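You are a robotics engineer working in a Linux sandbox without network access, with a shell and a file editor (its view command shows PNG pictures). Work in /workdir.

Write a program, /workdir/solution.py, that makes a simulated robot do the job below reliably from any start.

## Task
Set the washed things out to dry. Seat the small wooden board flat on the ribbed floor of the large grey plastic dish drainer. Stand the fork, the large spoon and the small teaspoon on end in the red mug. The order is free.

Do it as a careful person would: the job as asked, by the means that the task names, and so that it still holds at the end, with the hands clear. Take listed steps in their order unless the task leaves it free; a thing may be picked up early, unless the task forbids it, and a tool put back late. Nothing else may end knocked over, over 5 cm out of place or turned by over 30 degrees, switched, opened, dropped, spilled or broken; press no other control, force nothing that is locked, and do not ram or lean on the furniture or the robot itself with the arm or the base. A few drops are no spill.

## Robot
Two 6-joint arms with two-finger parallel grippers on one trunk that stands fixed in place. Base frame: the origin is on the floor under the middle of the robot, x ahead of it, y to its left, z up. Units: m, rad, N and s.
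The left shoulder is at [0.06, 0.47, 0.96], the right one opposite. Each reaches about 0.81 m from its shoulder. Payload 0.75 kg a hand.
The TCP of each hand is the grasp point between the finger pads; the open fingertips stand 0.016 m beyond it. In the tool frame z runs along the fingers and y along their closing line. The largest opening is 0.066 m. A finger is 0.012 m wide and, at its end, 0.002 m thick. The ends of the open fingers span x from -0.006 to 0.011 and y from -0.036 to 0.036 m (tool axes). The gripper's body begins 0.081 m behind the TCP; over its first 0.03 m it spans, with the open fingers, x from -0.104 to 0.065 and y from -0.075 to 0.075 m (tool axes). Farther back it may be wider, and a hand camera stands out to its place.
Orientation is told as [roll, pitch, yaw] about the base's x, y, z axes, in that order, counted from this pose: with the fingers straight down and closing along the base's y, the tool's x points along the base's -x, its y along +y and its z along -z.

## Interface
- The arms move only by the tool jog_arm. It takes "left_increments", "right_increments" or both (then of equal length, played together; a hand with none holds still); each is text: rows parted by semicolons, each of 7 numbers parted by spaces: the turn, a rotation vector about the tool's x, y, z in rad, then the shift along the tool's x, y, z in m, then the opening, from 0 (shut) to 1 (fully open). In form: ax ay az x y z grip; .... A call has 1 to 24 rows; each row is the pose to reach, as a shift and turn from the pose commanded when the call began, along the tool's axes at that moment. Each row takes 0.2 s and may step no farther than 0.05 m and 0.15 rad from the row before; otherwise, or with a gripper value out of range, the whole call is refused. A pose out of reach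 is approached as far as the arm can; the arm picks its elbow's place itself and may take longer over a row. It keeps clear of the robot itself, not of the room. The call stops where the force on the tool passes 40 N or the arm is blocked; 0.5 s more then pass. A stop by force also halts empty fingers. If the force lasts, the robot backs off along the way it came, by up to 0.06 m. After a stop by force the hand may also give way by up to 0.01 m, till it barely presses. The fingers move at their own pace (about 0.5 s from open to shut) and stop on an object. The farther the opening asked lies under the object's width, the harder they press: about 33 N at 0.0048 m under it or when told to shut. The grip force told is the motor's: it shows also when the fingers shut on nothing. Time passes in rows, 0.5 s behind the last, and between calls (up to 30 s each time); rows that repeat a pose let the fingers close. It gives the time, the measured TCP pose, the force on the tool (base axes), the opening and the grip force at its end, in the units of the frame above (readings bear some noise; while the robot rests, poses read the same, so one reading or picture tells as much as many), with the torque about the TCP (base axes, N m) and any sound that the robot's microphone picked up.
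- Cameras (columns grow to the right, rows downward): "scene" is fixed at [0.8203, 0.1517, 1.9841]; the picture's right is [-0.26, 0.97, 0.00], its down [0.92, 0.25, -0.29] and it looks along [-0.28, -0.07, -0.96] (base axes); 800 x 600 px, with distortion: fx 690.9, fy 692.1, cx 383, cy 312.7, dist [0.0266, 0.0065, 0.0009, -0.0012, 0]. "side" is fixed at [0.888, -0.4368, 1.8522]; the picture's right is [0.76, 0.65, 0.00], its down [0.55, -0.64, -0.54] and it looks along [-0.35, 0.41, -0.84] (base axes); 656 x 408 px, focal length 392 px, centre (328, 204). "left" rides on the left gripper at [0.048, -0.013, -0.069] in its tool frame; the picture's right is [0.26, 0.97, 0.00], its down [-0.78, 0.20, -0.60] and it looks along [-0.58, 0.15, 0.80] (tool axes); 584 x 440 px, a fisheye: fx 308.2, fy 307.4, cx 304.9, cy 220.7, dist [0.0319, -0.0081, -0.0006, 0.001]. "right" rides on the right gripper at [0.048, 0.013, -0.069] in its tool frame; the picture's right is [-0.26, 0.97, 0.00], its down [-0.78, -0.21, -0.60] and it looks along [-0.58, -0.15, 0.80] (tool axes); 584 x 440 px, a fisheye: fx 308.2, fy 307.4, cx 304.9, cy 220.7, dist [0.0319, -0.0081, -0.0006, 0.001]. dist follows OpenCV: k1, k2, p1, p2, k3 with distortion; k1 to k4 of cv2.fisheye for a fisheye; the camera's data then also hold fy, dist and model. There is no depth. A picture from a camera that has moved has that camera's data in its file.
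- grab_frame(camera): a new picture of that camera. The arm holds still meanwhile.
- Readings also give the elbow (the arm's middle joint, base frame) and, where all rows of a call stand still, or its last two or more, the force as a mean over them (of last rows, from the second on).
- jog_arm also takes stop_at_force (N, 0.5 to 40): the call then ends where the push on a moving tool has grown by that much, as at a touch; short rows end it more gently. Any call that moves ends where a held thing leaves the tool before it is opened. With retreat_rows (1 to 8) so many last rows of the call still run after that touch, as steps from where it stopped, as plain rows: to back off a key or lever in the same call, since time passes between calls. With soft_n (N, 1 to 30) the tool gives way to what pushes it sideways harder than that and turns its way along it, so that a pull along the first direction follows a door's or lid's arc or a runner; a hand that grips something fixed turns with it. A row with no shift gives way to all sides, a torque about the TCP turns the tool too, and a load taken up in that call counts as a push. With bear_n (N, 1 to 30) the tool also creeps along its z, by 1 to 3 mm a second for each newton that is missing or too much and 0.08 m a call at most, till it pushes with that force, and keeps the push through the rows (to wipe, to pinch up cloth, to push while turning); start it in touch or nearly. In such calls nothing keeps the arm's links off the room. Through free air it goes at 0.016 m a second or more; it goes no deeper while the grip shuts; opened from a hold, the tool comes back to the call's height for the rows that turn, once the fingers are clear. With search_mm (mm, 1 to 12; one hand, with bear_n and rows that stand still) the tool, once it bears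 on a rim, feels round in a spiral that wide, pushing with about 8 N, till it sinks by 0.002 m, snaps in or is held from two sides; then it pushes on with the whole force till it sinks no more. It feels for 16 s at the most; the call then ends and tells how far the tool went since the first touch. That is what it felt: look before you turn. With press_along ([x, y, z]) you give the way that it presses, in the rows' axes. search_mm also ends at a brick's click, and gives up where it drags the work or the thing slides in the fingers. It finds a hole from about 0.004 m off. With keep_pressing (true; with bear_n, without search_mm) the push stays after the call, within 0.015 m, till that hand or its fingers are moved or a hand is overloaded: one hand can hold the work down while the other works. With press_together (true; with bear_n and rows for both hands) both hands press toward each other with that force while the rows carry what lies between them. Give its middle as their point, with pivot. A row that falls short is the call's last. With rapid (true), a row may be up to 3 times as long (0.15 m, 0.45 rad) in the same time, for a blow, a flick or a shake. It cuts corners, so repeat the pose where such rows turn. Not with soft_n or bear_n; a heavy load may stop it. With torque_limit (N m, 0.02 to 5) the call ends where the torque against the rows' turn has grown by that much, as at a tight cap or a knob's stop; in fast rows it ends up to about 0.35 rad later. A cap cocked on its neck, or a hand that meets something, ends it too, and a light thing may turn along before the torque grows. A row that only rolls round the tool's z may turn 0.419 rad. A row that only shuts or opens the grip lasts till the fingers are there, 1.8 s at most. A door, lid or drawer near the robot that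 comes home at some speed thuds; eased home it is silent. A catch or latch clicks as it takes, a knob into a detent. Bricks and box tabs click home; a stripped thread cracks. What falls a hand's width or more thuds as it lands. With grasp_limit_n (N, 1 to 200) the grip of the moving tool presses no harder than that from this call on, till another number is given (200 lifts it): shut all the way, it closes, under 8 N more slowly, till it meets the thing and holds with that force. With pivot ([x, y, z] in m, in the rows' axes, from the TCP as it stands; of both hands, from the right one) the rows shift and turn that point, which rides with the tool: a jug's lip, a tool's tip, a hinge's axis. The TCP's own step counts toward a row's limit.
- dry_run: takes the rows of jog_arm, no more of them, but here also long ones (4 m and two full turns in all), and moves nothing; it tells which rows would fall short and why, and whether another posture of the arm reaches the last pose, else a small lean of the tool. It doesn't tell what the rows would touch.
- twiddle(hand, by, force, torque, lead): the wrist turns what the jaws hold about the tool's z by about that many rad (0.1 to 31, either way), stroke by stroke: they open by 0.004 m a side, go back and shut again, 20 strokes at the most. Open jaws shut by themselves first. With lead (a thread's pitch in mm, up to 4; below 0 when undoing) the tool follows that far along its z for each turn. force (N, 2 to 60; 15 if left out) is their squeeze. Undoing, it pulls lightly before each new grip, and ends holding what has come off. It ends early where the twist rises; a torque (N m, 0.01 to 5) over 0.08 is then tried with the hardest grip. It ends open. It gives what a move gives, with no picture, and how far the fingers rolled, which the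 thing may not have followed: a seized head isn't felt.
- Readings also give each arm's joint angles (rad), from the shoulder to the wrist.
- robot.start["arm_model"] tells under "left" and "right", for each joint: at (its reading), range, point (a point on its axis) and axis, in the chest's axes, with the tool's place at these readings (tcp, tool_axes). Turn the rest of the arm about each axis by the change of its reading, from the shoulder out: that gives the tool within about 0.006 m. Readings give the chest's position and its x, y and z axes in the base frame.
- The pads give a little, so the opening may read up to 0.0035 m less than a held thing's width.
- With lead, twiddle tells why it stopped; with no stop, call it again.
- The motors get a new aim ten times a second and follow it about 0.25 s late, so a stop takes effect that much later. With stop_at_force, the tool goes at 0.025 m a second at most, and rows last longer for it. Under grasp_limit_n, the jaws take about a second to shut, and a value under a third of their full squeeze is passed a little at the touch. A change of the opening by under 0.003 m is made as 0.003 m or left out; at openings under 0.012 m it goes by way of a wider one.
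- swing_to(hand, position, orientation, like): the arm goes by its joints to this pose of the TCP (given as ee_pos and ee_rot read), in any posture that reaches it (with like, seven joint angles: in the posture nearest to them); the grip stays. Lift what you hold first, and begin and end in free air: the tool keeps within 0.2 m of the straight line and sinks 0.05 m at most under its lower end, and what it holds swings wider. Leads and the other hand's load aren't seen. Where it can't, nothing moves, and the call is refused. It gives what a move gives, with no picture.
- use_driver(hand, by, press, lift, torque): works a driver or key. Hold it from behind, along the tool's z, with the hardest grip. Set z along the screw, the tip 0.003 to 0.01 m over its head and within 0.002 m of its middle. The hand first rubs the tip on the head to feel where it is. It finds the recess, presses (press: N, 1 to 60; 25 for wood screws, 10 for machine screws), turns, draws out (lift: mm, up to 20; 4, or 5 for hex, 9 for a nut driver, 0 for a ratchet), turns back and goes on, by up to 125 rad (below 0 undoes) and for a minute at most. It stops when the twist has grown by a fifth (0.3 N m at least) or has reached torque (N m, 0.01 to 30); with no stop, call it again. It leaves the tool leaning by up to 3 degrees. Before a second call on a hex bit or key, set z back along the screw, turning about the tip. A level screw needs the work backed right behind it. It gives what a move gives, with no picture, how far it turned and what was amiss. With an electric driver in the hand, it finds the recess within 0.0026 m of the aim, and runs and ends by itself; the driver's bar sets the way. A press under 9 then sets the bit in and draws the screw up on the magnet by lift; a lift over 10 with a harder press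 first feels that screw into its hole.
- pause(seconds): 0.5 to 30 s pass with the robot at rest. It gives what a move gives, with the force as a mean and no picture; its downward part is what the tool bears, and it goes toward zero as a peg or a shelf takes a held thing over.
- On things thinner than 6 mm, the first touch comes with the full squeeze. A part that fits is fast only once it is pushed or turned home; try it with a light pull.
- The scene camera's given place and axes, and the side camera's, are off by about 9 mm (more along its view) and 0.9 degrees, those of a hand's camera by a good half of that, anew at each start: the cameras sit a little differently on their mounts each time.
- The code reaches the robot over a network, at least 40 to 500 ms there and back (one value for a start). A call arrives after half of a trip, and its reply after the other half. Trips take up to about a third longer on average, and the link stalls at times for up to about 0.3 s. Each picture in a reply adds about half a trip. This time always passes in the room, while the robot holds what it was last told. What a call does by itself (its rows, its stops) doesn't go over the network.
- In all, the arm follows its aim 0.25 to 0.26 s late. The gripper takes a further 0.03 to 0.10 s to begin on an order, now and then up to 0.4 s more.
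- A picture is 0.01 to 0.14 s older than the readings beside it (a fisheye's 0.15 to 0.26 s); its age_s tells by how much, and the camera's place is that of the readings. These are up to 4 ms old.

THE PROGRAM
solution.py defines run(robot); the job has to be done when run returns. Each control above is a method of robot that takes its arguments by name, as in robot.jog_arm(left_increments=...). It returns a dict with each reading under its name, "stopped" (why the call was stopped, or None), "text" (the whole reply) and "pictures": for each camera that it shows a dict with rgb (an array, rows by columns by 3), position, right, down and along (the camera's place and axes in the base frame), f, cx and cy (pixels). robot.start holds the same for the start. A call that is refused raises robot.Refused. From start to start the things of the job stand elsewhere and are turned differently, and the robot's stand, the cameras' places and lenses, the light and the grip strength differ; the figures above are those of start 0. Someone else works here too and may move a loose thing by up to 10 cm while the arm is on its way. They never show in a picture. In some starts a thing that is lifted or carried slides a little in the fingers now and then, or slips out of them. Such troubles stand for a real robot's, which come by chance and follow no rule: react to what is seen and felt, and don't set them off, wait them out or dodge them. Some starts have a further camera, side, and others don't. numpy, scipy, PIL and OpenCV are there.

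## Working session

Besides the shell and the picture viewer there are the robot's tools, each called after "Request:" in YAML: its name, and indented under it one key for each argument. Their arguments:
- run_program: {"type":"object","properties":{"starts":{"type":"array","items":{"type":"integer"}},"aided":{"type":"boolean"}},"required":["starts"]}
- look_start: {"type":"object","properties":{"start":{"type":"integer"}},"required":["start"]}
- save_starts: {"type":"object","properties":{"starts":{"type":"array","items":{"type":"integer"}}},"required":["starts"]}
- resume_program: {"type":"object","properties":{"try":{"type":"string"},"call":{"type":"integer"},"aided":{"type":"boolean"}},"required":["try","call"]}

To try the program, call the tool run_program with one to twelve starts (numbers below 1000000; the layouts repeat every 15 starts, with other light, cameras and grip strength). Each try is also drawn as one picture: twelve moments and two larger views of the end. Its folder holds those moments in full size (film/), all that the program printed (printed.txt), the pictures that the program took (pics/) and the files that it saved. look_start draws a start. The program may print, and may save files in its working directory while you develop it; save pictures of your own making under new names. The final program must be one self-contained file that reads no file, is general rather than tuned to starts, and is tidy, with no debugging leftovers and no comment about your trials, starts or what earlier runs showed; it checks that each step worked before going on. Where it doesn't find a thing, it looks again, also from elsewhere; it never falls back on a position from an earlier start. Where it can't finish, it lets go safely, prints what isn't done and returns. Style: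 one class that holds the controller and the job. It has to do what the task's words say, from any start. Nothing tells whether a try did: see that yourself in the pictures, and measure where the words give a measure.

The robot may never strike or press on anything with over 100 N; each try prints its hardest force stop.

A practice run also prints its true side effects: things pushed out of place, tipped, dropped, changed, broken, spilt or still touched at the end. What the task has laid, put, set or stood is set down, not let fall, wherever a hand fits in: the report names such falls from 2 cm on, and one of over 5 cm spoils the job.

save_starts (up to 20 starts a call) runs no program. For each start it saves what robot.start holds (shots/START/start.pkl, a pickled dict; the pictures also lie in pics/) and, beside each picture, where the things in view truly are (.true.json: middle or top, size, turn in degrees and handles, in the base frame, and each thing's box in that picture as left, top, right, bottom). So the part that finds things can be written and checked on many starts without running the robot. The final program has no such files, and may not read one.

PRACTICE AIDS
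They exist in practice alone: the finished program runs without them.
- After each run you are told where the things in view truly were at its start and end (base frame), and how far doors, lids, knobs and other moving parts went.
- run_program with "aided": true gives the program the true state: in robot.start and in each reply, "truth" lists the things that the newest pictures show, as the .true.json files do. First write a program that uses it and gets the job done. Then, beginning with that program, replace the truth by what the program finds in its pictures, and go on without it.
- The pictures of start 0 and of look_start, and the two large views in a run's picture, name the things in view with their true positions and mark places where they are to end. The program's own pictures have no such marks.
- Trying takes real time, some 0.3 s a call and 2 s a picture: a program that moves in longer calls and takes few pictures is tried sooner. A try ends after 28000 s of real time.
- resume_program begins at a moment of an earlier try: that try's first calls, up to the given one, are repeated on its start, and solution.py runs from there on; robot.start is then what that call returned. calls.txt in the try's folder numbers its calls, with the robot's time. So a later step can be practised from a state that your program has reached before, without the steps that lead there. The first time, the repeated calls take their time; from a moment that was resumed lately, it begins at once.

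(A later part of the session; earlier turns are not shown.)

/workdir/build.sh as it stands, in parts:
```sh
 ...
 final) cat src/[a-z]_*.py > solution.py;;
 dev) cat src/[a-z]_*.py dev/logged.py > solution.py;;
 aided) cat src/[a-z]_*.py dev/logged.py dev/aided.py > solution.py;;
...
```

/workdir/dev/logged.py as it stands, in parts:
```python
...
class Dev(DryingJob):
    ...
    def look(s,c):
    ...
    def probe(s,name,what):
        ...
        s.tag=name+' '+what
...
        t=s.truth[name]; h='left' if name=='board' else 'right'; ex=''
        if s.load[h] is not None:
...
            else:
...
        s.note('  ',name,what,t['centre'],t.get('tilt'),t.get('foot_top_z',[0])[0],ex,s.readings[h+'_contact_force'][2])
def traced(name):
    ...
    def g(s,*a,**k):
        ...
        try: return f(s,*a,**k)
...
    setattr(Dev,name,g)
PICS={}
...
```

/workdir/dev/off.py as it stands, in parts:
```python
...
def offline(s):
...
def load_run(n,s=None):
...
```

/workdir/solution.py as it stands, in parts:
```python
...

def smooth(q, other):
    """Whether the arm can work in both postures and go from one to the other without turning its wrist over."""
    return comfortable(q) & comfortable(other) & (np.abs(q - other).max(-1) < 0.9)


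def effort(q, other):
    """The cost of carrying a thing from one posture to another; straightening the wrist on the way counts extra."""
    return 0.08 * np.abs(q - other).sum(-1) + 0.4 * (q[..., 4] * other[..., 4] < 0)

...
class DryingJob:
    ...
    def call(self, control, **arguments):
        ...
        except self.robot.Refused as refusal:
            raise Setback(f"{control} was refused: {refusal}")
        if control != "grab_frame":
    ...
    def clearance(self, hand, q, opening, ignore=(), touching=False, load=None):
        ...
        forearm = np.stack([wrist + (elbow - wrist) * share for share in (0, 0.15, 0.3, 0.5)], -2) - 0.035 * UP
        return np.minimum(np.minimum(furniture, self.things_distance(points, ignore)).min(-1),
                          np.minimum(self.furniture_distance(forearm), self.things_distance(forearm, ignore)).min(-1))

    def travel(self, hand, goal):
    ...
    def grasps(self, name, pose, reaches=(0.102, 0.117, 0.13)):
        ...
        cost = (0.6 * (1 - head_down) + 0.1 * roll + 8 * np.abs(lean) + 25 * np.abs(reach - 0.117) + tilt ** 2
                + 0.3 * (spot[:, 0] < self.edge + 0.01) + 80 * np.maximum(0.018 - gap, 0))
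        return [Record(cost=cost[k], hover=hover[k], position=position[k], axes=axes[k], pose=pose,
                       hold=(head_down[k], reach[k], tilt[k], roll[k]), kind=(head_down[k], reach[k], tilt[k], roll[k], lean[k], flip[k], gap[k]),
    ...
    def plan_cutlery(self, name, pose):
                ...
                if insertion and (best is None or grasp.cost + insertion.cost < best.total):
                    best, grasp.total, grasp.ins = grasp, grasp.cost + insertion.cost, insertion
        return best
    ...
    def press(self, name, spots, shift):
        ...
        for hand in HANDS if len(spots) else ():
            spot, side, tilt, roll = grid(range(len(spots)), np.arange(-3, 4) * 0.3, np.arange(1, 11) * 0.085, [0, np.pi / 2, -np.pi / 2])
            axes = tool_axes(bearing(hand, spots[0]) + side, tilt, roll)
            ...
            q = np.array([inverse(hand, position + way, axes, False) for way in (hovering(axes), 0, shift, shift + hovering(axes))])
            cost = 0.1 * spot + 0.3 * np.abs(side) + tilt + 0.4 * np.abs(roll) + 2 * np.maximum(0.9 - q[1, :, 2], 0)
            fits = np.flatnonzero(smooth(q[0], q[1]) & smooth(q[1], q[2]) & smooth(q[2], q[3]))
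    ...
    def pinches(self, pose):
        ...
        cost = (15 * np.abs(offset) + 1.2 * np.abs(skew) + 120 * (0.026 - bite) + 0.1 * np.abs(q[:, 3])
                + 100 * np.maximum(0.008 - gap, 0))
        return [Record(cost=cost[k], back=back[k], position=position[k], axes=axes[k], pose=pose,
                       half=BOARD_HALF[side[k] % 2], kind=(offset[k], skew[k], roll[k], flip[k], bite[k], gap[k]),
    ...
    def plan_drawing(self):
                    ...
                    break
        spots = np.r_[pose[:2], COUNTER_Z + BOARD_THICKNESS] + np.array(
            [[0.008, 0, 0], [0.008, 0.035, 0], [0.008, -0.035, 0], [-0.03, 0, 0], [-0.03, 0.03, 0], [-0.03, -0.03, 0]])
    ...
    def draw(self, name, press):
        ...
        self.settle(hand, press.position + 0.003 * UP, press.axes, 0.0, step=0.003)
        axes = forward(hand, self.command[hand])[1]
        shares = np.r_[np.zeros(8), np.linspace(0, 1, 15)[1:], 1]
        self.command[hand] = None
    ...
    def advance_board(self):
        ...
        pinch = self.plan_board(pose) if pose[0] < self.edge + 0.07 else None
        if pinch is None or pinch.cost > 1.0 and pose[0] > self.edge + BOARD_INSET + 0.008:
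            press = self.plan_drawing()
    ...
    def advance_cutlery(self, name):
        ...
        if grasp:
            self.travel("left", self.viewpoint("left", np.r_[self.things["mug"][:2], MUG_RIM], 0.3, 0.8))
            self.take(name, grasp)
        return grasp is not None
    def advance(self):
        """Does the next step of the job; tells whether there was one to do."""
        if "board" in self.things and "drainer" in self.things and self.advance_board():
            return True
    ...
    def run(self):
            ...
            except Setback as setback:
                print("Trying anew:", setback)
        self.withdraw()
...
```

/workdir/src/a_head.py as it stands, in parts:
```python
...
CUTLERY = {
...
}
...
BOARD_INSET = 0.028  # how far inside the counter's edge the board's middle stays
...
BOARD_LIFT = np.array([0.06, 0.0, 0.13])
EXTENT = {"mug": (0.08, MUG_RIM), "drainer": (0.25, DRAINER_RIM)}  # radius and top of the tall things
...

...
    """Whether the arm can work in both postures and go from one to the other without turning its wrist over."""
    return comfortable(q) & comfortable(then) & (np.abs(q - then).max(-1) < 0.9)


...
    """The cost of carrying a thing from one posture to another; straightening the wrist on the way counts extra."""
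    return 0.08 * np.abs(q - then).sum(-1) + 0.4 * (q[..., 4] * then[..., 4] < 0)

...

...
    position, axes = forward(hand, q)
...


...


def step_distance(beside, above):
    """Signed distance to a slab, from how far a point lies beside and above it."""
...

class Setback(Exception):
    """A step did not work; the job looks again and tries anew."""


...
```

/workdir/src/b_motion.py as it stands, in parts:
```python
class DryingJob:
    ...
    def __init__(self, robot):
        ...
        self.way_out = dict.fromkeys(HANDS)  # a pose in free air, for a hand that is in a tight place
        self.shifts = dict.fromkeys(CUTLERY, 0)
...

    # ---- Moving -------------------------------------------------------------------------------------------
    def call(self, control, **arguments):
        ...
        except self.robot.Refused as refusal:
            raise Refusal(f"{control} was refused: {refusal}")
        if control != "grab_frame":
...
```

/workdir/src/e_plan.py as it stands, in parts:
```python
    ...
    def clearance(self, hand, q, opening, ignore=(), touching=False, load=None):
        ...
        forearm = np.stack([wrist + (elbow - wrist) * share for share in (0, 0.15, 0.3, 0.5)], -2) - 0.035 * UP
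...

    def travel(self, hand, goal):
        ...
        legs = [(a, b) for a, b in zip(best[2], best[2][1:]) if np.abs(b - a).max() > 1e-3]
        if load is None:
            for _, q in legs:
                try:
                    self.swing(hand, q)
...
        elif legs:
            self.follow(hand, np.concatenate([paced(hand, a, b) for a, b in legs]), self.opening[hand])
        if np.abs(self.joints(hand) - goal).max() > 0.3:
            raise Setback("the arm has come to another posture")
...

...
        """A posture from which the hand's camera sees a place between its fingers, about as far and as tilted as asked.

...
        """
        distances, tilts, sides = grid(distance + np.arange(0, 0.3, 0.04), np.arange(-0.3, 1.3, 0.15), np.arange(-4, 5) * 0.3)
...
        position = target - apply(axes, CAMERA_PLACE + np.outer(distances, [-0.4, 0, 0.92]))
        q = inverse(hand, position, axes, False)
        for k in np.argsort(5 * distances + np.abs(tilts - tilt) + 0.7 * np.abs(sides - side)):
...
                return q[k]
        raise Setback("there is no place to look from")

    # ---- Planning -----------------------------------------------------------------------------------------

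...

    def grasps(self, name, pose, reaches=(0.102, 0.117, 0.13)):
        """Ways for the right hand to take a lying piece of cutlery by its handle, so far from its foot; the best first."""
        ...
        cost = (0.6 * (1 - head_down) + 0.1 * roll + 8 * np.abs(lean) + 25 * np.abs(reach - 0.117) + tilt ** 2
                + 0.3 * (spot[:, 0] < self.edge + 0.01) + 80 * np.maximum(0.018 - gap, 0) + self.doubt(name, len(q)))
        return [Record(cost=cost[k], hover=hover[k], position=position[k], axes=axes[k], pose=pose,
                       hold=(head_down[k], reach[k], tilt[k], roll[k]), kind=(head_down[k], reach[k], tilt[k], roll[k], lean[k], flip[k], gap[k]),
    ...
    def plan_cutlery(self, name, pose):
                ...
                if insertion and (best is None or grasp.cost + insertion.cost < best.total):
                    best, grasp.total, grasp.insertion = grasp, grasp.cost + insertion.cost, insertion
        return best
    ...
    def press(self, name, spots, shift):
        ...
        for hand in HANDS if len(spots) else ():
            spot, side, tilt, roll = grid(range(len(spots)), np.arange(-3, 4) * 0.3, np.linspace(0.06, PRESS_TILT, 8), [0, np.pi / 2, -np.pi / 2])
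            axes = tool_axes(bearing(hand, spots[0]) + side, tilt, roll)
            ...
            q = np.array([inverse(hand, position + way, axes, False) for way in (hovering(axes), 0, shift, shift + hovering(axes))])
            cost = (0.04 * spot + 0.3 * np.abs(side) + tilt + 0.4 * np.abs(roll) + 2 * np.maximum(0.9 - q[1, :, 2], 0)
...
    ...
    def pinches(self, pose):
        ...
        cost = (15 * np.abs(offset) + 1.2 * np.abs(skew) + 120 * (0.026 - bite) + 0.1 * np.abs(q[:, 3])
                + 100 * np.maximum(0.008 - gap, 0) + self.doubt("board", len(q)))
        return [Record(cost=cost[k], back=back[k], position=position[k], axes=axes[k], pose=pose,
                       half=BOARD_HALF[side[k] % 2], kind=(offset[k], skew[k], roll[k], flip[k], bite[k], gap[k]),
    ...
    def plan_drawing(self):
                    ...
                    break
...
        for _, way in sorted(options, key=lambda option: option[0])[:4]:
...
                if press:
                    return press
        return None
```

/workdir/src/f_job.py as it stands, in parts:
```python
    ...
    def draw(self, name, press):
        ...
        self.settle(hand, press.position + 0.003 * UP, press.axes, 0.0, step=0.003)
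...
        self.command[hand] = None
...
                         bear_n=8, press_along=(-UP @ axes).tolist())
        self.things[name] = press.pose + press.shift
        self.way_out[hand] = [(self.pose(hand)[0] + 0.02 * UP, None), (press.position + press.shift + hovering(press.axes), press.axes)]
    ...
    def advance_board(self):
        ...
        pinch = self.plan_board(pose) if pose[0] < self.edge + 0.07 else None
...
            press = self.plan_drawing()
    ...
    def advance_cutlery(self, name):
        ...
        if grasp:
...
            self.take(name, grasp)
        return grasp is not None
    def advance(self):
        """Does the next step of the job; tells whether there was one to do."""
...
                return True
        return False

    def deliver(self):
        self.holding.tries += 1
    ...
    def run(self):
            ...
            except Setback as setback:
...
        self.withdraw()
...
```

Request:
resume_program:
  try: "019_start18"
  call: 52
  aided: true

```text
start 18: the program ran to its end; ended at 248 s after 126 calls; force stops 0; side effects: none; picture: runs/020_start18/film.png
truly, at the start (base frame, m): small board middle [0.557, 0.042, 0.904], turned 71.0 degrees; plastic dish drainer top [0.702, 0.315, 0.92], turned -96.0 degrees; teaspoon middle [0.618, -0.287, 0.904], turned -94.0 degrees; mug top [0.489, -0.183, 0.905], turned 5.0 degrees; fork middle [0.565, -0.463, 0.904], turned -137.0 degrees; dessert spoon middle [0.538, -0.091, 0.904], turned -82.0 degrees; mug middle [0.506, -0.182, 0.946], turned 5.0 degrees; dishwasher power button middle [0.404, -0.225, 0.776], slid to -0.0 (shut 0.0, open 0.003); dishwasher programme dial middle [0.414, 0.02, 0.772], turned to -0.0 degrees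 (shut 0.0, open 120.0); dishwasher start button middle [0.407, -0.18, 0.753], slid to -0.0 (shut 0.0, open 0.003); dishwasher half load button middle [0.409, -0.142, 0.753], slid to -0.0 (shut 0.0, open 0.003); dishwasher cancel button middle [0.412, -0.105, 0.753], slid to -0.0 (shut 0.0, open 0.003)
truly, at the end (base frame, m): small board middle [0.519, 0.044, 0.904], turned 74.0 degrees; plastic dish drainer top [0.708, 0.334, 0.92], turned -100.0 degrees; teaspoon middle [0.618, -0.287, 0.904], turned -94.0 degrees; mug top [0.489, -0.183, 0.905], turned 5.0 degrees; fork middle [0.565, -0.463, 0.904], turned -137.0 degrees; dessert spoon middle [0.538, -0.091, 0.904], turned -82.0 degrees; dishwasher programme dial middle [0.414, 0.02, 0.772], turned to -0.0 degrees (shut 0.0, open 120.0); mug middle [0.506, -0.182, 0.946], turned 5.0 degrees; dishwasher cancel button middle [0.412, -0.105, 0.753], slid to -0.0 (shut 0.0, open 0.003); dishwasher half load button middle [0.409, -0.142, 0.753], slid to -0.0 (shut 0.0, open 0.003); dishwasher start button middle [0.407, -0.18, 0.753], slid to -0.0 (shut 0.0, open 0.003); dishwasher power button middle [0.404, -0.225, 0.776], slid to -0.0 (shut 0.0, open 0.003); mixer bottle cap middle [0.237, -0.786, 1.208], turned -140.0 degrees; mixer bottle middle [0.237, -0.786, 1.056], turned -140.0 degrees; plastic dish drainer middle [0.738, 0.329, 0.949], turned -100.0 degrees; sports bottle cap middle [0.546, -0.785, 1.106], turned 150.0 degrees
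truly, parts that move: dishwasher power button slides from 0 (shut) to 3 (open) mm: -0 at the start, -0 to -0 on the way, -0 at the end; dishwasher programme dial turns from 0 (shut) to 120 (open) degrees: -0 at the start, -0 to -0 on the way, -0 at the end; dishwasher start button slides from 0 (shut) to 3 (open) mm: -0 at the start, -0 to -0 on the way, -0 at the end; dishwasher half load button slides from 0 (shut) to 3 (open) mm: -0 at the start, -0 to -0 on the way, -0 at the end; dishwasher cancel button slides from 0 (shut) to 3 (open) mm: -0 at the start, -0 to -0 on the way, -0 at the end
0.0 0.50 [  8. -30.  -4.] [  7. -28.   0.]
0.0 0.62 [-1. 23. -6.] [-2. 23.  1.]
0.0 0.72 [  8. -30.  -7.] [  6. -27.   0.]
0.0 0.85 [ 3. 29. -7.] [0. 0. 0.]
1.6 0.50 [-4. 21. -4.] [-3. 19.  0.]
1.6 0.62 [ 0. 21. -8.] [-2. 19. -1.]
1.6 0.72 [  8. -30.  -7.] [  6. -27.   1.]
1.6 0.85 [ 1. 24. -7.] [0. 0. 0.]
-1.6 0.50 [-2. 23. -1.] [-2. 22.  0.]
-1.6 0.62 [ 11. -30.  -6.] [  8. -26.   0.]
-1.6 0.72 [-4. 17. -4.] [-3.  8.  0.]
-1.6 0.85 [-1. 23. -6.] [0. 0. 0.]
2.6 0.50 [ 0. 23. -3.] [ 0. 21.  0.]
2.6 0.62 [ 11. -31.  -3.] [  6. -27.   0.]
2.6 0.72 [-1. 19. -7.] [-3. 20.  0.]
2.6 0.85 [  4. -37.  -7.] [0. 0. 0.]
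```

```bash
cd /workdir; python - <<'E'
s=open('src/a_head.py').read()
s=s.replace('''def step_distance(beside, above):''','''def arm_distance(points, hand, q):
    """Distance to an arm in one posture."""
    position, axes = forward(hand, q)
    tips, palm, wrist, plate, far_plate = placed(position, axes, np.array(
        [[0, 0, -0.02], [0, 0, -0.09], [0, 0, -WRIST_TO_TCP], [-0.04, 0, -0.125], [-0.09, 0, -0.125]]))
    rods = ((tips, palm, 0.055), (palm, (palm + wrist) / 2, 0.085), (palm, wrist, 0.05), (plate, far_plate, 0.045),
            (wrist, elbow_of(hand, q), 0.05))
    return np.min([rod_distance(points, *rod) for rod in rods], 0)


def other(hand):
    return HANDS[1 - HANDS.index(hand)]


def step_distance(beside, above):''')
s=s.replace("def smooth(q, other):","def smooth(q, then):").replace("comfortable(q) & comfortable(other) & (np.abs(q - other).max(-1) < 0.9)","comfortable(q) & comfortable(then) & (np.abs(q - then).max(-1) < 0.9)")
s=s.replace("def effort(q, other):","def effort(q, then):").replace("0.08 * np.abs(q - other).sum(-1) + 0.4 * (q[..., 4] * other[..., 4] < 0)","0.08 * np.abs(q - then).sum(-1) + 0.4 * (q[..., 4] * then[..., 4] < 0)")
s=s.replace("BOARD_LIFT =","PRESS_TILT = 0.62  # tilted farther, the fingertips lose their hold on what they draw\nBOARD_LIFT =")
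open('src/a_head.py','w').write(s)

s=open('src/e_plan.py').read()
s=s.replace('''        return np.minimum(np.minimum(furniture, self.things_distance(points, ignore)).min(-1),
                          np.minimum(self.furniture_distance(forearm), self.things_distance(forearm, ignore)).min(-1))
''','''        return np.min([np.minimum(furniture, self.things_distance(points, ignore)).min(-1),
                       np.minimum(self.furniture_distance(forearm), self.things_distance(forearm, ignore)).min(-1),
                       arm_distance(points[..., ::7, :], other(hand), self.joints(other(hand))).min(-1)], 0)
''')
s=s.replace('''        if load is None:
            for _, q in legs:
                self.swing(hand, q)
        elif legs:
            self.follow(hand, np.concatenate([paced(hand, a, b) for a, b in legs]), self.opening[hand])
''','''        if load is None:
            for _, q in legs:
                try:
                    self.swing(hand, q)
                except Refusal:
                    self.follow(hand, paced(hand, self.joints(hand), q), self.opening[hand])
        elif legs:
            self.follow(hand, np.concatenate([paced(hand, a, b) for a, b in legs]), self.opening[hand])
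''')
a=s.index('    def viewpoint'); b=s.index('    # ---- Planning')
s=s[:a]+'''    def viewpoint(self, hand, target, distance, tilt, side=0.0, avoid=()):
        """A posture from which the hand's camera sees a place between its fingers, about as far and as tilted as asked.

        It keeps away from the postures that the other arm is going to take.
        """
        distances, tilts, sides = grid(distance + np.arange(0, 0.3, 0.04), np.arange(-0.3, 1.3, 0.15), np.arange(-4, 5) * 0.3)
        axes = tool_axes(bearing(hand, target) + sides, tilts)
        position = target - apply(axes, CAMERA_PLACE + np.outer(distances, [-0.4, 0, 0.92]))
        q = inverse(hand, position, axes, False)
        for k in np.argsort(5 * distances + np.abs(tilts - tilt) + 0.7 * np.abs(sides - side)):
            points = placed(position[k], axes[k], np.r_[finger_points(1.0), BODY_POINTS])
            if (comfortable(q[k]) and self.clearance(hand, q[k], 1.0) > 0.04
                    and all(arm_distance(points, other(hand), posture).min() > 0.07 for posture in avoid)):
                return q[k]
        raise Setback("there is no place to look from")

'''+s[b:]
s=s.replace('''    def grasps(self, name, pose, reaches''','''    def doubt(self, name, count):
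        """Random costs that grow with the tries at a thing, so that what has failed isn't just done again."""
        return self.random.uniform(0, 0.3 * max(self.tries[name] - 2, 0), count)

    def grasps(self, name, pose, reaches''')
s=s.replace("+ 80 * np.maximum(0.018 - gap, 0))\n        return [Record(cost=cost[k], hover","+ 80 * np.maximum(0.018 - gap, 0) + self.doubt(name, len(q)))\n        return [Record(cost=cost[k], hover")
s=s.replace("np.arange(1, 11) * 0.085, [0, np.pi / 2, -np.pi / 2])","np.linspace(0.06, PRESS_TILT, 8), [0, np.pi / 2, -np.pi / 2])")
s=s.replace("cost = 0.1 * spot + 0.3 * np.abs(side) + tilt + 0.4 * np.abs(roll) + 2 * np.maximum(0.9 - q[1, :, 2], 0)",
"cost = (0.1 * spot + 0.3 * np.abs(side) + tilt + 0.4 * np.abs(roll) + 2 * np.maximum(0.9 - q[1, :, 2], 0)\n                    + self.doubt(name, len(spot)))")
s=s.replace("                + 100 * np.maximum(0.008 - gap, 0))\n        return [Record(cost=cost[k], back","                + 100 * np.maximum(0.008 - gap, 0) + self.doubt(\"board\", len(q)))\n        return [Record(cost=cost[k], back")
a=s.index('        spots = np.r_[pose[:2], COUNTER_Z + BOARD_THICKNESS]')
s=s[:a]+'''        across = np.c_[tuple(grid([0, -1, 1], [0, -1, 1], [0]))] * np.r_[BOARD_HALF - 0.018, 0]
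        spots = placed(np.r_[pose[:2], COUNTER_Z + BOARD_THICKNESS], about(2, pose[2]), np.r_[across / 2, across[1:]])
        spots = spots[np.argsort(norm(spots[:, :2] - pose[:2]))]
        for _, way in sorted(options, key=lambda option: option[0])[:4]:
            for stretch in (0.09, 0.04):
                shift = way * min(1, stretch / (norm(way) + 1e-6))
                press = self.press("board", spots[spots[:, 0] + shift[0] > self.edge + 0.012], shift)
                if press:
                    return press
        return None
'''
s=s.replace("cost = (0.1 * spot + 0.3 * np.abs(side)","cost = (0.04 * spot + 0.3 * np.abs(side)")
open('src/e_plan.py','w').write(s)

s=open('src/a_head.py').read()
s=s.replace('''class Setback(Exception):
    """A step did not work; the job looks again and tries anew."""
''','''class Setback(Exception):
    """A step did not work; the job looks again and tries anew."""


class Refusal(Setback):
    """The robot refused a call and has not moved."""
''')
open('src/a_head.py','w').write(s)
s=open('src/b_motion.py').read()
s=s.replace('raise Setback(f"{control} was refused','raise Refusal(f"{control} was refused')
s=s.replace('''        self.shifts = dict.fromkeys(CUTLERY, 0)
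''','''        self.shifts = dict.fromkeys(CUTLERY, 0)
        self.tries = dict.fromkeys(["board", *CUTLERY], 0)
        self.random = np.random.default_rng(0)
''')
open('src/b_motion.py','w').write(s)

s=open('src/f_job.py').read()
a=s.index('        axes = forward(hand, self.command[hand])[1]\n        shares'); b=s.index('        self.things[name] = press.pose + press.shift')
s=s[:a]+'''        axes, goal = forward(hand, self.command[hand])[1], self.pose(hand)[0] + press.shift
        self.command[hand] = None
        for waiting in (8, 0, 0):
            rest = (goal - self.pose(hand)[0]) * [1, 1, 0]
            if norm(rest) > 0.003:
                shares = np.r_[np.zeros(waiting), np.linspace(0, 1, min(int(norm(rest) / 0.005), 13) + 2)[1:], 1]
                self.jog(hand, [[0, 0, 0, *(share * rest @ axes), 0] for share in shares],
                         bear_n=8, press_along=(-UP @ axes).tolist())
'''+s[b:]
s=s.replace('''        if pinch is None or pinch.cost > 1.0 and pose[0] > self.edge + BOARD_INSET + 0.008:''','''        if pinch is None or pinch.cost > 1.0 and pose[0] > self.edge + BOARD_INSET + 0.008 and self.tries["board"] < 4:''')
s=s.replace('''            self.travel("left", self.viewpoint("left", np.r_[self.things["mug"][:2], MUG_RIM], 0.3, 0.8))
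''','''            avoid = np.linspace(grasp.hover, grasp.insertion.hover, 5)
            self.travel("left", self.viewpoint("left", np.r_[self.things["mug"][:2], MUG_RIM], 0.32, 0.5, avoid=avoid))
''')
a=s.index('        if "board" in self.things and "drainer" in self.things and self.advance_board():'); b=s.index('    def deliver')
s=s[:a]+'''        waiting = ["board"] if {"board", "drainer"} <= self.things.keys() else []
        if "mug" in self.things:
            waiting += sorted(self.things.keys() & CUTLERY.keys(), key=lambda name: norm((self.things[name] - self.things["mug"])[:2]))
        for name in sorted(waiting, key=lambda name: self.tries[name] // 5):
            self.tries[name] += 1
            if self.tries[name] <= 10 and (self.advance_board() if name == "board" else self.advance_cutlery(name)):
                return True
        return False

'''+s[b:]
s=s.replace('print("Trying anew:", setback)','self.note("Trying anew:", setback)')
open('src/f_job.py','w').write(s)
s=open('src/e_plan.py').read()
s=s.replace("best, grasp.total, grasp.ins = grasp","best, grasp.total, grasp.insertion = grasp")
open('src/e_plan.py','w').write(s)

s=open('dev/logged.py').read()
s=s.replace('''            w=placed(*s.pose(h),s.load[h]); ex='dev %s low %.3f'%((np.array(t['centre'])-w.mean(0))*1000,w[:,2].min())''',
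'''            p,A=s.pose(h); g=s.holding.plan
            if name=='board': c=p+A@((np.r_[g.pose[:2],.904]-g.position)@g.axes); ex='dev %s'%((np.array(t['centre'])-c)@A*1000).round()
            else:
                w=placed(p,A,g.rods[0]); d=w[1]-w[0]; ex='dev %s low %.3f tilt %.0f'%(((np.array(t['centre'])-w.mean(0))@A*1000).round(),w[0,2],np.degrees(np.arcsin(d[2]/norm(d))))''')
s=s.replace("t.get('foot_top_z'),ex,s.readings[h+'_contact_force'])","t.get('foot_top_z',[0])[0],ex,s.readings[h+'_contact_force'][2])")
s=s.replace("        except Setback as e: s.note('SETBACK in',name,str(e)[:80]); raise\n","        finally: pass\n")
s=s.replace("        if PICS:\n            for c in PICS.get(what,()): s.look(c)\n        else: s.call('grab_frame',camera='scene')","        for c in PICS.get(what,('scene',)): s.look(c)")
open('dev/logged.py','w').write(s)
E
cat > t_.py <<'E'
import tools_m
from off import *
f=lambda k: tuple(round(float(x),3) for x in k)
for s in range(15):
  o=[]
  for d in ([0,0],[.1,0],[.07,-.07]):
    j=offline(s); j.things['board'][:2]+=d; t=time.time()
    j.readings=load_run(18)['log'][2][2] if s==0 and d==[0,0] else R; R=j.readings
    p=j.plan_drawing(); t=time.time()-t
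    o.append(('%.1fs'%t,(p.hand[0],f(p.shift[:2]),f(p.kind[::2])) if p else None))
  print(s,*o)
E
python t_.py; ./build.sh aided
```

```text
0 ('2.0s', ('l', (-0.04, 0.0), (0.0, 0.46, 0.038))) ('1.3s', ('l', (-0.09, 0.0), (7.0, 0.62, 0.027))) ('1.0s', ('r', (-0.089, 0.016), (3.0, 0.54, 0.019)))
1 ('1.4s', ('l', (-0.057, 0.0), (0.0, 0.46, 0.038))) ('1.4s', ('l', (-0.09, 0.0), (12.0, 0.62, 0.026))) ('0.8s', ('r', (-0.086, 0.027), (4.0, 0.62, 0.022)))
2 ('1.7s', ('l', (-0.043, 0.0), (1.0, 0.38, 0.024))) ('1.4s', ('l', (-0.09, 0.0), (7.0, 0.62, 0.027))) ('0.7s', ('r', (-0.089, -0.016), (7.0, 0.62, 0.023)))
3 ('1.1s', ('l', (-0.076, 0.0), (0.0, 0.54, 0.028))) ('1.0s', ('l', (-0.09, 0.0), (10.0, 0.62, 0.02))) ('0.8s', ('r', (-0.087, 0.024), (8.0, 0.62, 0.014)))
4 ('1.3s', ('l', (-0.081, 0.0), (0.0, 0.38, 0.038))) ('1.2s', ('l', (-0.09, 0.0), (10.0, 0.62, 0.031))) ('0.5s', ('l', (0.0, 0.08), (16.0, 0.62, 0.014)))
5 ('1.0s', ('r', (-0.09, 0.0), (1.0, 0.46, 0.038))) ('0.9s', ('r', (-0.09, 0.0), (14.0, 0.62, 0.036))) ('0.6s', ('r', (-0.085, 0.031), (0.0, 0.62, 0.023)))
6 ('1.3s', ('l', (-0.039, 0.0), (0.0, 0.54, 0.038))) ('1.0s', ('r', (-0.09, 0.0), (15.0, 0.62, 0.026))) ('0.3s', ('r', (0.0, 0.08), (10.0, 0.62, 0.017)))
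7 ('1.2s', ('l', (-0.056, 0.0), (0.0, 0.38, 0.038))) ('1.1s', ('l', (-0.09, 0.0), (8.0, 0.62, 0.029))) ('0.7s', ('l', (-0.081, 0.039), (15.0, 0.54, 0.038)))
8 ('1.3s', ('l', (-0.054, 0.0), (0.0, 0.3, 0.038))) ('1.2s', ('l', (-0.09, 0.0), (2.0, 0.62, 0.035))) ('0.9s', ('l', (-0.086, 0.028), (6.0, 0.62, 0.038)))
9 ('1.6s', ('l', (-0.034, 0.0), (0.0, 0.3, 0.038))) ('1.6s', ('l', (-0.09, 0.0), (0.0, 0.62, 0.027))) ('1.1s', ('l', (-0.088, 0.017), (3.0, 0.62, 0.038)))
10 ('1.4s', ('l', (-0.052, 0.0), (0.0, 0.46, 0.038))) ('1.0s', ('l', (-0.09, 0.0), (14.0, 0.62, 0.034))) ('0.4s', ('l', (0.0, 0.08), (14.0, 0.62, 0.037)))
11 ('1.5s', ('l', (-0.044, 0.0), (1.0, 0.38, 0.031))) ('1.2s', ('l', (-0.09, 0.0), (8.0, 0.62, 0.02))) ('0.8s', ('l', (0.0, 0.08), (16.0, 0.62, 0.03)))
12 ('1.4s', ('l', (-0.09, 0.0), (0.0, 0.54, 0.038))) ('1.1s', ('l', (-0.09, 0.0), (14.0, 0.62, 0.031))) ('0.7s', ('l', (0.0, 0.06), (14.0, 0.62, 0.035)))
13 ('1.3s', ('l', (-0.042, 0.0), (0.0, 0.46, 0.038))) ('1.2s', ('l', (-0.09, 0.0), (4.0, 0.62, 0.024))) ('0.7s', ('r', (-0.079, 0.042), (0.0, 0.62, 0.026)))
14 ('1.1s', ('l', (-0.044, 0.0), (0.0, 0.46, 0.033))) ('1.0s', ('l', (-0.09, 0.0), (11.0, 0.62, 0.037))) ('0.6s', ('l', (-0.085, 0.03), (6.0, 0.62, 0.038)))
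```

Request:
run_program:
  starts: [16,17,18,29,20]
  aided: true

```text
start 16: the program ran to its end; ended at 341 s after 209 calls; force stops 0; side effects: none; picture: runs/021_start16/film.png
truly, at the start (base frame, m): small board middle [0.538, 0.039, 0.904], turned 160.0 degrees; plastic dish drainer top [0.702, 0.315, 0.92], turned -96.0 degrees; teaspoon middle [0.561, -0.303, 0.904], turned 76.0 degrees; mug top [0.522, -0.192, 0.905], turned -167.0 degrees; fork middle [0.544, -0.424, 0.904], turned -118.0 degrees; dessert spoon middle [0.52, -0.1, 0.904], turned -90.0 degrees; mug middle [0.505, -0.196, 0.946], turned -167.0 degrees; dishwasher power button middle [0.404, -0.225, 0.776], slid to -0.0 (shut 0.0, open 0.003); dishwasher start button middle [0.407, -0.18, 0.753], slid to -0.0 (shut 0.0, open 0.003); plastic dish drainer middle [0.732, 0.312, 0.949], turned -96.0 degrees; dishwasher half load button middle [0.409, -0.142, 0.753], slid to -0.0 (shut 0.0, open 0.003); draining mat middle [0.755, 0.46, 0.906], turned -92.0 degrees; dishwasher cancel button middle [0.412, -0.105, 0.753], slid to -0.0 (shut 0.0, open 0.003); drip towel middle [0.755, 0.46, 0.902], turned -92.0 degrees; wire dish rack middle [0.732, 0.668, 0.948], turned -96.0 degrees
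truly, at the end (base frame, m): small board middle [0.733, 0.316, 0.924], turned 179.0 degrees; plastic dish drainer top [0.702, 0.315, 0.92], turned -96.0 degrees; teaspoon middle [0.535, -0.185, 0.971], turned 104.0 degrees; mug top [0.522, -0.192, 0.905], turned -166.0 degrees; fork middle [0.532, -0.169, 0.992], turned 130.0 degrees; dessert spoon middle [0.55, -0.185, 0.995], turned 105.0 degrees; mixer bottle middle [0.237, -0.786, 1.056], turned -140.0 degrees; sports bottle cap middle [0.08, -0.76, 1.106], turned -170.0 degrees; mixer bottle middle [0.347, -0.838, 1.056], turned -152.0 degrees; sports bottle cap middle [0.546, -0.785, 1.106], turned 150.0 degrees; sports bottle cap middle [0.487, -0.821, 1.106], turned -145.0 degrees; mug middle [0.505, -0.196, 0.946], turned -166.0 degrees; sports bottle middle [0.08, -0.76, 1.001], turned -170.0 degrees; sports bottle middle [0.546, -0.785, 1.001], turned 150.0 degrees; sports bottle middle [0.487, -0.821, 1.001], turned -145.0 degrees; drink bottle middle [0.426, -0.858, 1.011], turned -150.0 degrees
truly, parts that move: dishwasher power button slides from 0 (shut) to 3 (open) mm: -0 at the start, -0 to -0 on the way, -0 at the end; dishwasher start button slides from 0 (shut) to 3 (open) mm: -0 at the start, -0 to -0 on the way, -0 at the end; dishwasher half load button slides from 0 (shut) to 3 (open) mm: -0 at the start, -0 to -0 on the way, -0 at the end; dishwasher cancel button slides from 0 (shut) to 3 (open) mm: -0 at the start, -0 to -0 on the way, -0 at the end; dishwasher programme dial turns from 0 (shut) to 120 (open) degrees: -0 at the start, -0 to -0 on the way, -0 at the end

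start 17: the program ran to its end; ended at 283 s after 184 calls; force stops 0; side effects: none; picture: runs/021_start17/film.png
truly, at the start (base frame, m): small board middle [0.524, 0.042, 0.904], turned -30.0 degrees; plastic dish drainer top [0.702, 0.315, 0.92], turned -96.0 degrees; teaspoon middle [0.613, -0.311, 0.904], turned 110.0 degrees; mug top [0.51, -0.21, 0.905], turned 0.0 degrees; fork middle [0.524, -0.45, 0.904], turned 143.0 degrees; dessert spoon middle [0.639, -0.102, 0.904], turned 101.0 degrees; mug middle [0.527, -0.21, 0.946], turned 0.0 degrees; dishwasher power button middle [0.404, -0.225, 0.776], slid to -0.0 (shut 0.0, open 0.003); dishwasher programme dial middle [0.414, 0.02, 0.772], turned to -0.0 degrees (shut 0.0, open 120.0); dishwasher start button middle [0.407, -0.18, 0.753], slid to -0.0 (shut 0.0, open 0.003); dishwasher half load button middle [0.409, -0.142, 0.753], slid to -0.0 (shut 0.0, open 0.003); dishwasher cancel button middle [0.412, -0.105, 0.753], slid to -0.0 (shut 0.0, open 0.003)
truly, at the end (base frame, m): small board middle [0.729, 0.317, 0.924], turned -2.0 degrees; plastic dish drainer top [0.702, 0.315, 0.92], turned -96.0 degrees; teaspoon middle [0.504, -0.217, 0.966], turned 158.0 degrees; mug top [0.51, -0.21, 0.905], turned -1.0 degrees; fork middle [0.493, -0.238, 0.992], turned 160.0 degrees; dessert spoon middle [0.639, -0.102, 0.904], turned 101.0 degrees; mixer bottle middle [0.237, -0.786, 1.056], turned -140.0 degrees; mug middle [0.527, -0.21, 0.946], turned -1.0 degrees; sports bottle cap middle [0.547, -0.785, 1.106], turned 150.0 degrees; mixer bottle middle [0.347, -0.838, 1.056], turned -152.0 degrees; sports bottle cap middle [0.487, -0.821, 1.106], turned -145.0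 degrees; sports bottle middle [0.547, -0.785, 1.001], turned 150.0 degrees; sports bottle middle [0.08, -0.76, 1.001], turned -170.0 degrees; sports bottle middle [0.487, -0.821, 1.001], turned -145.0 degrees; drink bottle middle [0.427, -0.858, 1.011], turned -150.0 degrees; dishwasher power button middle [0.404, -0.225, 0.776], slid to -0.0 (shut 0.0, open 0.003)
truly, parts that move: dishwasher power button slides from 0 (shut) to 3 (open) mm: -0 at the start, -0 to -0 on the way, -0 at the end; dishwasher programme dial turns from 0 (shut) to 120 (open) degrees: -0 at the start, -0 to -0 on the way, -0 at the end; dishwasher start button slides from 0 (shut) to 3 (open) mm: -0 at the start, -0 to -0 on the way, -0 at the end; dishwasher half load button slides from 0 (shut) to 3 (open) mm: -0 at the start, -0 to -0 on the way, -0 at the end; dishwasher cancel button slides from 0 (shut) to 3 (open) mm: -0 at the start, -0 to -0 on the way, -0 at the end; dishwasher door turns from 0 (shut) to 88 (open) degrees: -0 at the start, -0 to -0 on the way, -0 at the end

start 18: the program ran to its end; ended at 223 s after 155 calls; force stops 0; side effects: none; picture: runs/021_start18/film.png
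truly, at the start (base frame, m): small board middle [0.557, 0.042, 0.904], turned 71.0 degrees; plastic dish drainer top [0.702, 0.315, 0.92], turned -96.0 degrees; teaspoon middle [0.618, -0.287, 0.904], turned -94.0 degrees; mug top [0.489, -0.183, 0.905], turned 5.0 degrees; fork middle [0.565, -0.463, 0.904], turned -137.0 degrees; dessert spoon middle [0.538, -0.091, 0.904], turned -82.0 degrees; mug middle [0.506, -0.182, 0.946], turned 5.0 degrees; dishwasher power button middle [0.404, -0.225, 0.776], slid to -0.0 (shut 0.0, open 0.003); dishwasher programme dial middle [0.414, 0.02, 0.772], turned to -0.0 degrees (shut 0.0, open 120.0); dishwasher start button middle [0.407, -0.18, 0.753], slid to -0.0 (shut 0.0, open 0.003); dishwasher half load button middle [0.409, -0.142, 0.753], slid to -0.0 (shut 0.0, open 0.003); dishwasher cancel button middle [0.412, -0.105, 0.753], slid to -0.0 (shut 0.0, open 0.003)
truly, at the end (base frame, m): small board middle [0.729, 0.32, 0.924], turned 101.0 degrees; plastic dish drainer top [0.702, 0.315, 0.92], turned -96.0 degrees; teaspoon middle [0.499, -0.171, 0.967], turned 131.0 degrees; mug top [0.489, -0.183, 0.905], turned 5.0 degrees; fork middle [0.505, -0.169, 0.992], turned 132.0 degrees; dessert spoon middle [0.603, -0.108, 0.904], turned -81.0 degrees; mixer bottle cap middle [0.237, -0.786, 1.208], turned -140.0 degrees; mixer bottle middle [0.237, -0.786, 1.056], turned -140.0 degrees; sports bottle cap middle [0.546, -0.785, 1.106], turned 150.0 degrees; mixer bottle middle [0.347, -0.838, 1.056], turned -152.0 degrees; sports bottle cap middle [0.487, -0.821, 1.106], turned -145.0 degrees; sports bottle cap middle [0.08, -0.76, 1.106], turned -170.0 degrees; mug middle [0.506, -0.182, 0.946], turned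 5.0 degrees; sports bottle middle [0.546, -0.785, 1.001], turned 150.0 degrees; sports bottle middle [0.487, -0.821, 1.001], turned -145.0 degrees; sports bottle middle [0.08, -0.76, 1.001], turned -170.0 degrees
truly, parts that move: dishwasher power button slides from 0 (shut) to 3 (open) mm: -0 at the start, -0 to -0 on the way, -0 at the end; dishwasher programme dial turns from 0 (shut) to 120 (open) degrees: -0 at the start, -0 to -0 on the way, -0 at the end; dishwasher start button slides from 0 (shut) to 3 (open) mm: -0 at the start, -0 to -0 on the way, -0 at the end; dishwasher half load button slides from 0 (shut) to 3 (open) mm: -0 at the start, -0 to -0 on the way, -0 at the end; dishwasher cancel button slides from 0 (shut) to 3 (open) mm: -0 at the start, -0 to -0 on the way, -0 at the end; dishwasher door turns from 0 (shut) to 88 (open) degrees: -0 at the start, -0 to -0 on the way, -0 at the end

start 29: the program ran to its end; ended at 307 s after 215 calls; force stops 0; side effects: none; picture: runs/021_start29/film.png
truly, at the start (base frame, m): small board middle [0.575, 0.103, 0.904], turned -4.0 degrees; plastic dish drainer top [0.752, 0.365, 0.92], turned -96.0 degrees; teaspoon middle [0.585, -0.332, 0.904], turned -141.0 degrees; mug top [0.639, -0.193, 0.905], turned 70.0 degrees; fork middle [0.566, -0.469, 0.904], turned -65.0 degrees; dessert spoon middle [0.576, -0.036, 0.904], turned 88.0 degrees; dishwasher power button middle [0.454, -0.175, 0.776], slid to -0.0 (shut 0.0, open 0.003); mug middle [0.645, -0.177, 0.946], turned 70.0 degrees; dishwasher start button middle [0.457, -0.13, 0.753], slid to -0.0 (shut 0.0, open 0.003); dishwasher half load button middle [0.459, -0.092, 0.753], slid to -0.0 (shut 0.0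, open 0.003)
truly, at the end (base frame, m): small board middle [0.765, 0.37, 0.924], turned -7.0 degrees; plastic dish drainer top [0.752, 0.365, 0.92], turned -96.0 degrees; teaspoon middle [0.656, -0.19, 0.968], turned 91.0 degrees; mug top [0.638, -0.193, 0.905], turned 68.0 degrees; fork middle [0.653, -0.199, 0.995], turned 79.0 degrees; dessert spoon middle [0.658, -0.183, 0.988], turned -94.0 degrees; mixer bottle middle [0.287, -0.736, 1.056], turned -140.0 degrees; sports bottle cap middle [0.13, -0.71, 1.106], turned -170.0 degrees; mixer bottle cap middle [0.397, -0.788, 1.208], turned -152.0 degrees; mixer bottle middle [0.397, -0.788, 1.056], turned -152.0 degrees; sports bottle middle [0.13, -0.71, 1.001], turned -170.0 degrees; sports bottle cap middle [0.537, -0.771, 1.106], turned -145.0 degrees; drink bottle cap middle [0.477, -0.808, 1.127], turned -150.0 degrees; sports bottle cap middle [0.597, -0.735, 1.106], turned 150.0 degrees; sports bottle middle [0.537, -0.771, 1.001], turned -145.0 degrees; drink bottle middle [0.477, -0.808, 1.011], turned -150.0 degrees
truly, parts that move: dishwasher power button slides from 0 (shut) to 3 (open) mm: -0 at the start, -0 to -0 on the way, -0 at the end; dishwasher start button slides from 0 (shut) to 3 (open) mm: -0 at the start, -0 to -0 on the way, -0 at the end; dishwasher half load button slides from 0 (shut) to 3 (open) mm: -0 at the start, -0 to -0 on the way, -0 at the end; dishwasher cancel button slides from 0 (shut) to 3 (open) mm: -0 at the start, -0 to -0 on the way, -0 at the end; dishwasher programme dial turns from 0 (shut) to 120 (open) degrees: -0 at the start, -0 to -0 on the way, -0 at the end

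start 20: the program ran to its end; ended at 325 s after 183 calls; force stops 0; side effects: none; picture: runs/021_start20/film.png
truly, at the start (base frame, m): small board middle [0.577, -0.07, 0.904], turned 176.0 degrees; plastic dish drainer top [0.702, 0.215, 0.92], turned -96.0 degrees; teaspoon middle [0.517, -0.462, 0.904], turned 60.0 degrees; fork middle [0.648, -0.433, 0.904], turned 159.0 degrees; dessert spoon middle [0.594, -0.182, 0.904], turned 96.0 degrees; mug middle [0.511, -0.318, 0.946], turned -27.0 degrees; wire dish rack middle [0.732, 0.568, 0.948], turned -96.0 degrees; dishwasher power button middle [0.404, -0.325, 0.776], slid to -0.0 (shut 0.0, open 0.003); dishwasher half load button middle [0.409, -0.242, 0.753], slid to -0.0 (shut 0.0, open 0.003); dishwasher cancel button middle [0.412, -0.205, 0.753], slid to -0.0 (shut 0.0, open 0.003); dishwasher start button middle [0.407, -0.28, 0.753], slid to -0.0 (shut 0.0, open 0.003); dishwasher programme dial middle [0.414, -0.08, 0.772], turned to -0.0 degrees (shut 0.0, open 120.0); draining mat middle [0.755, 0.36, 0.906], turned -92.0 degrees; drip towel middle [0.755, 0.36, 0.902], turned -92.0 degrees
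truly, at the end (base frame, m): small board middle [0.726, 0.217, 0.924], turned 174.0 degrees; plastic dish drainer top [0.702, 0.215, 0.92], turned -96.0 degrees; teaspoon middle [0.511, -0.314, 0.967], turned 85.0 degrees; mug top [0.496, -0.31, 0.905], turned -27.0 degrees; fork middle [0.51, -0.317, 0.995], turned -98.0 degrees; dessert spoon middle [0.515, -0.31, 0.988], turned -93.0 degrees; mug middle [0.511, -0.318, 0.946], turned -27.0 degrees; dishwasher power button middle [0.404, -0.325, 0.776], slid to -0.0 (shut 0.0, open 0.003); dishwasher start button middle [0.407, -0.28, 0.753], slid to -0.0 (shut 0.0, open 0.003); mixer bottle middle [0.237, -0.886, 1.056], turned -140.0 degrees; wire dish rack middle [0.732, 0.568, 0.948], turned -96.0 degrees
truly, parts that move: dishwasher power button slides from 0 (shut) to 3 (open) mm: -0 at the start, -0 to -0 on the way, -0 at the end; dishwasher half load button slides from 0 (shut) to 3 (open) mm: -0 at the start, -0 to -0 on the way, -0 at the end; dishwasher cancel button slides from 0 (shut) to 3 (open) mm: -0 at the start, -0 to -0 on the way, -0 at the end; dishwasher start button slides from 0 (shut) to 3 (open) mm: -0 at the start, -0 to -0 on the way, -0 at the end; dishwasher programme dial turns from 0 (shut) to 120 (open) degrees: -0 at the start, -0 to -0 on the way, -0 at the end; dishwasher door turns from 0 (shut) to 88 (open) degrees: -0 at the start, -0 to -0 on the way, -0 at the end
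```

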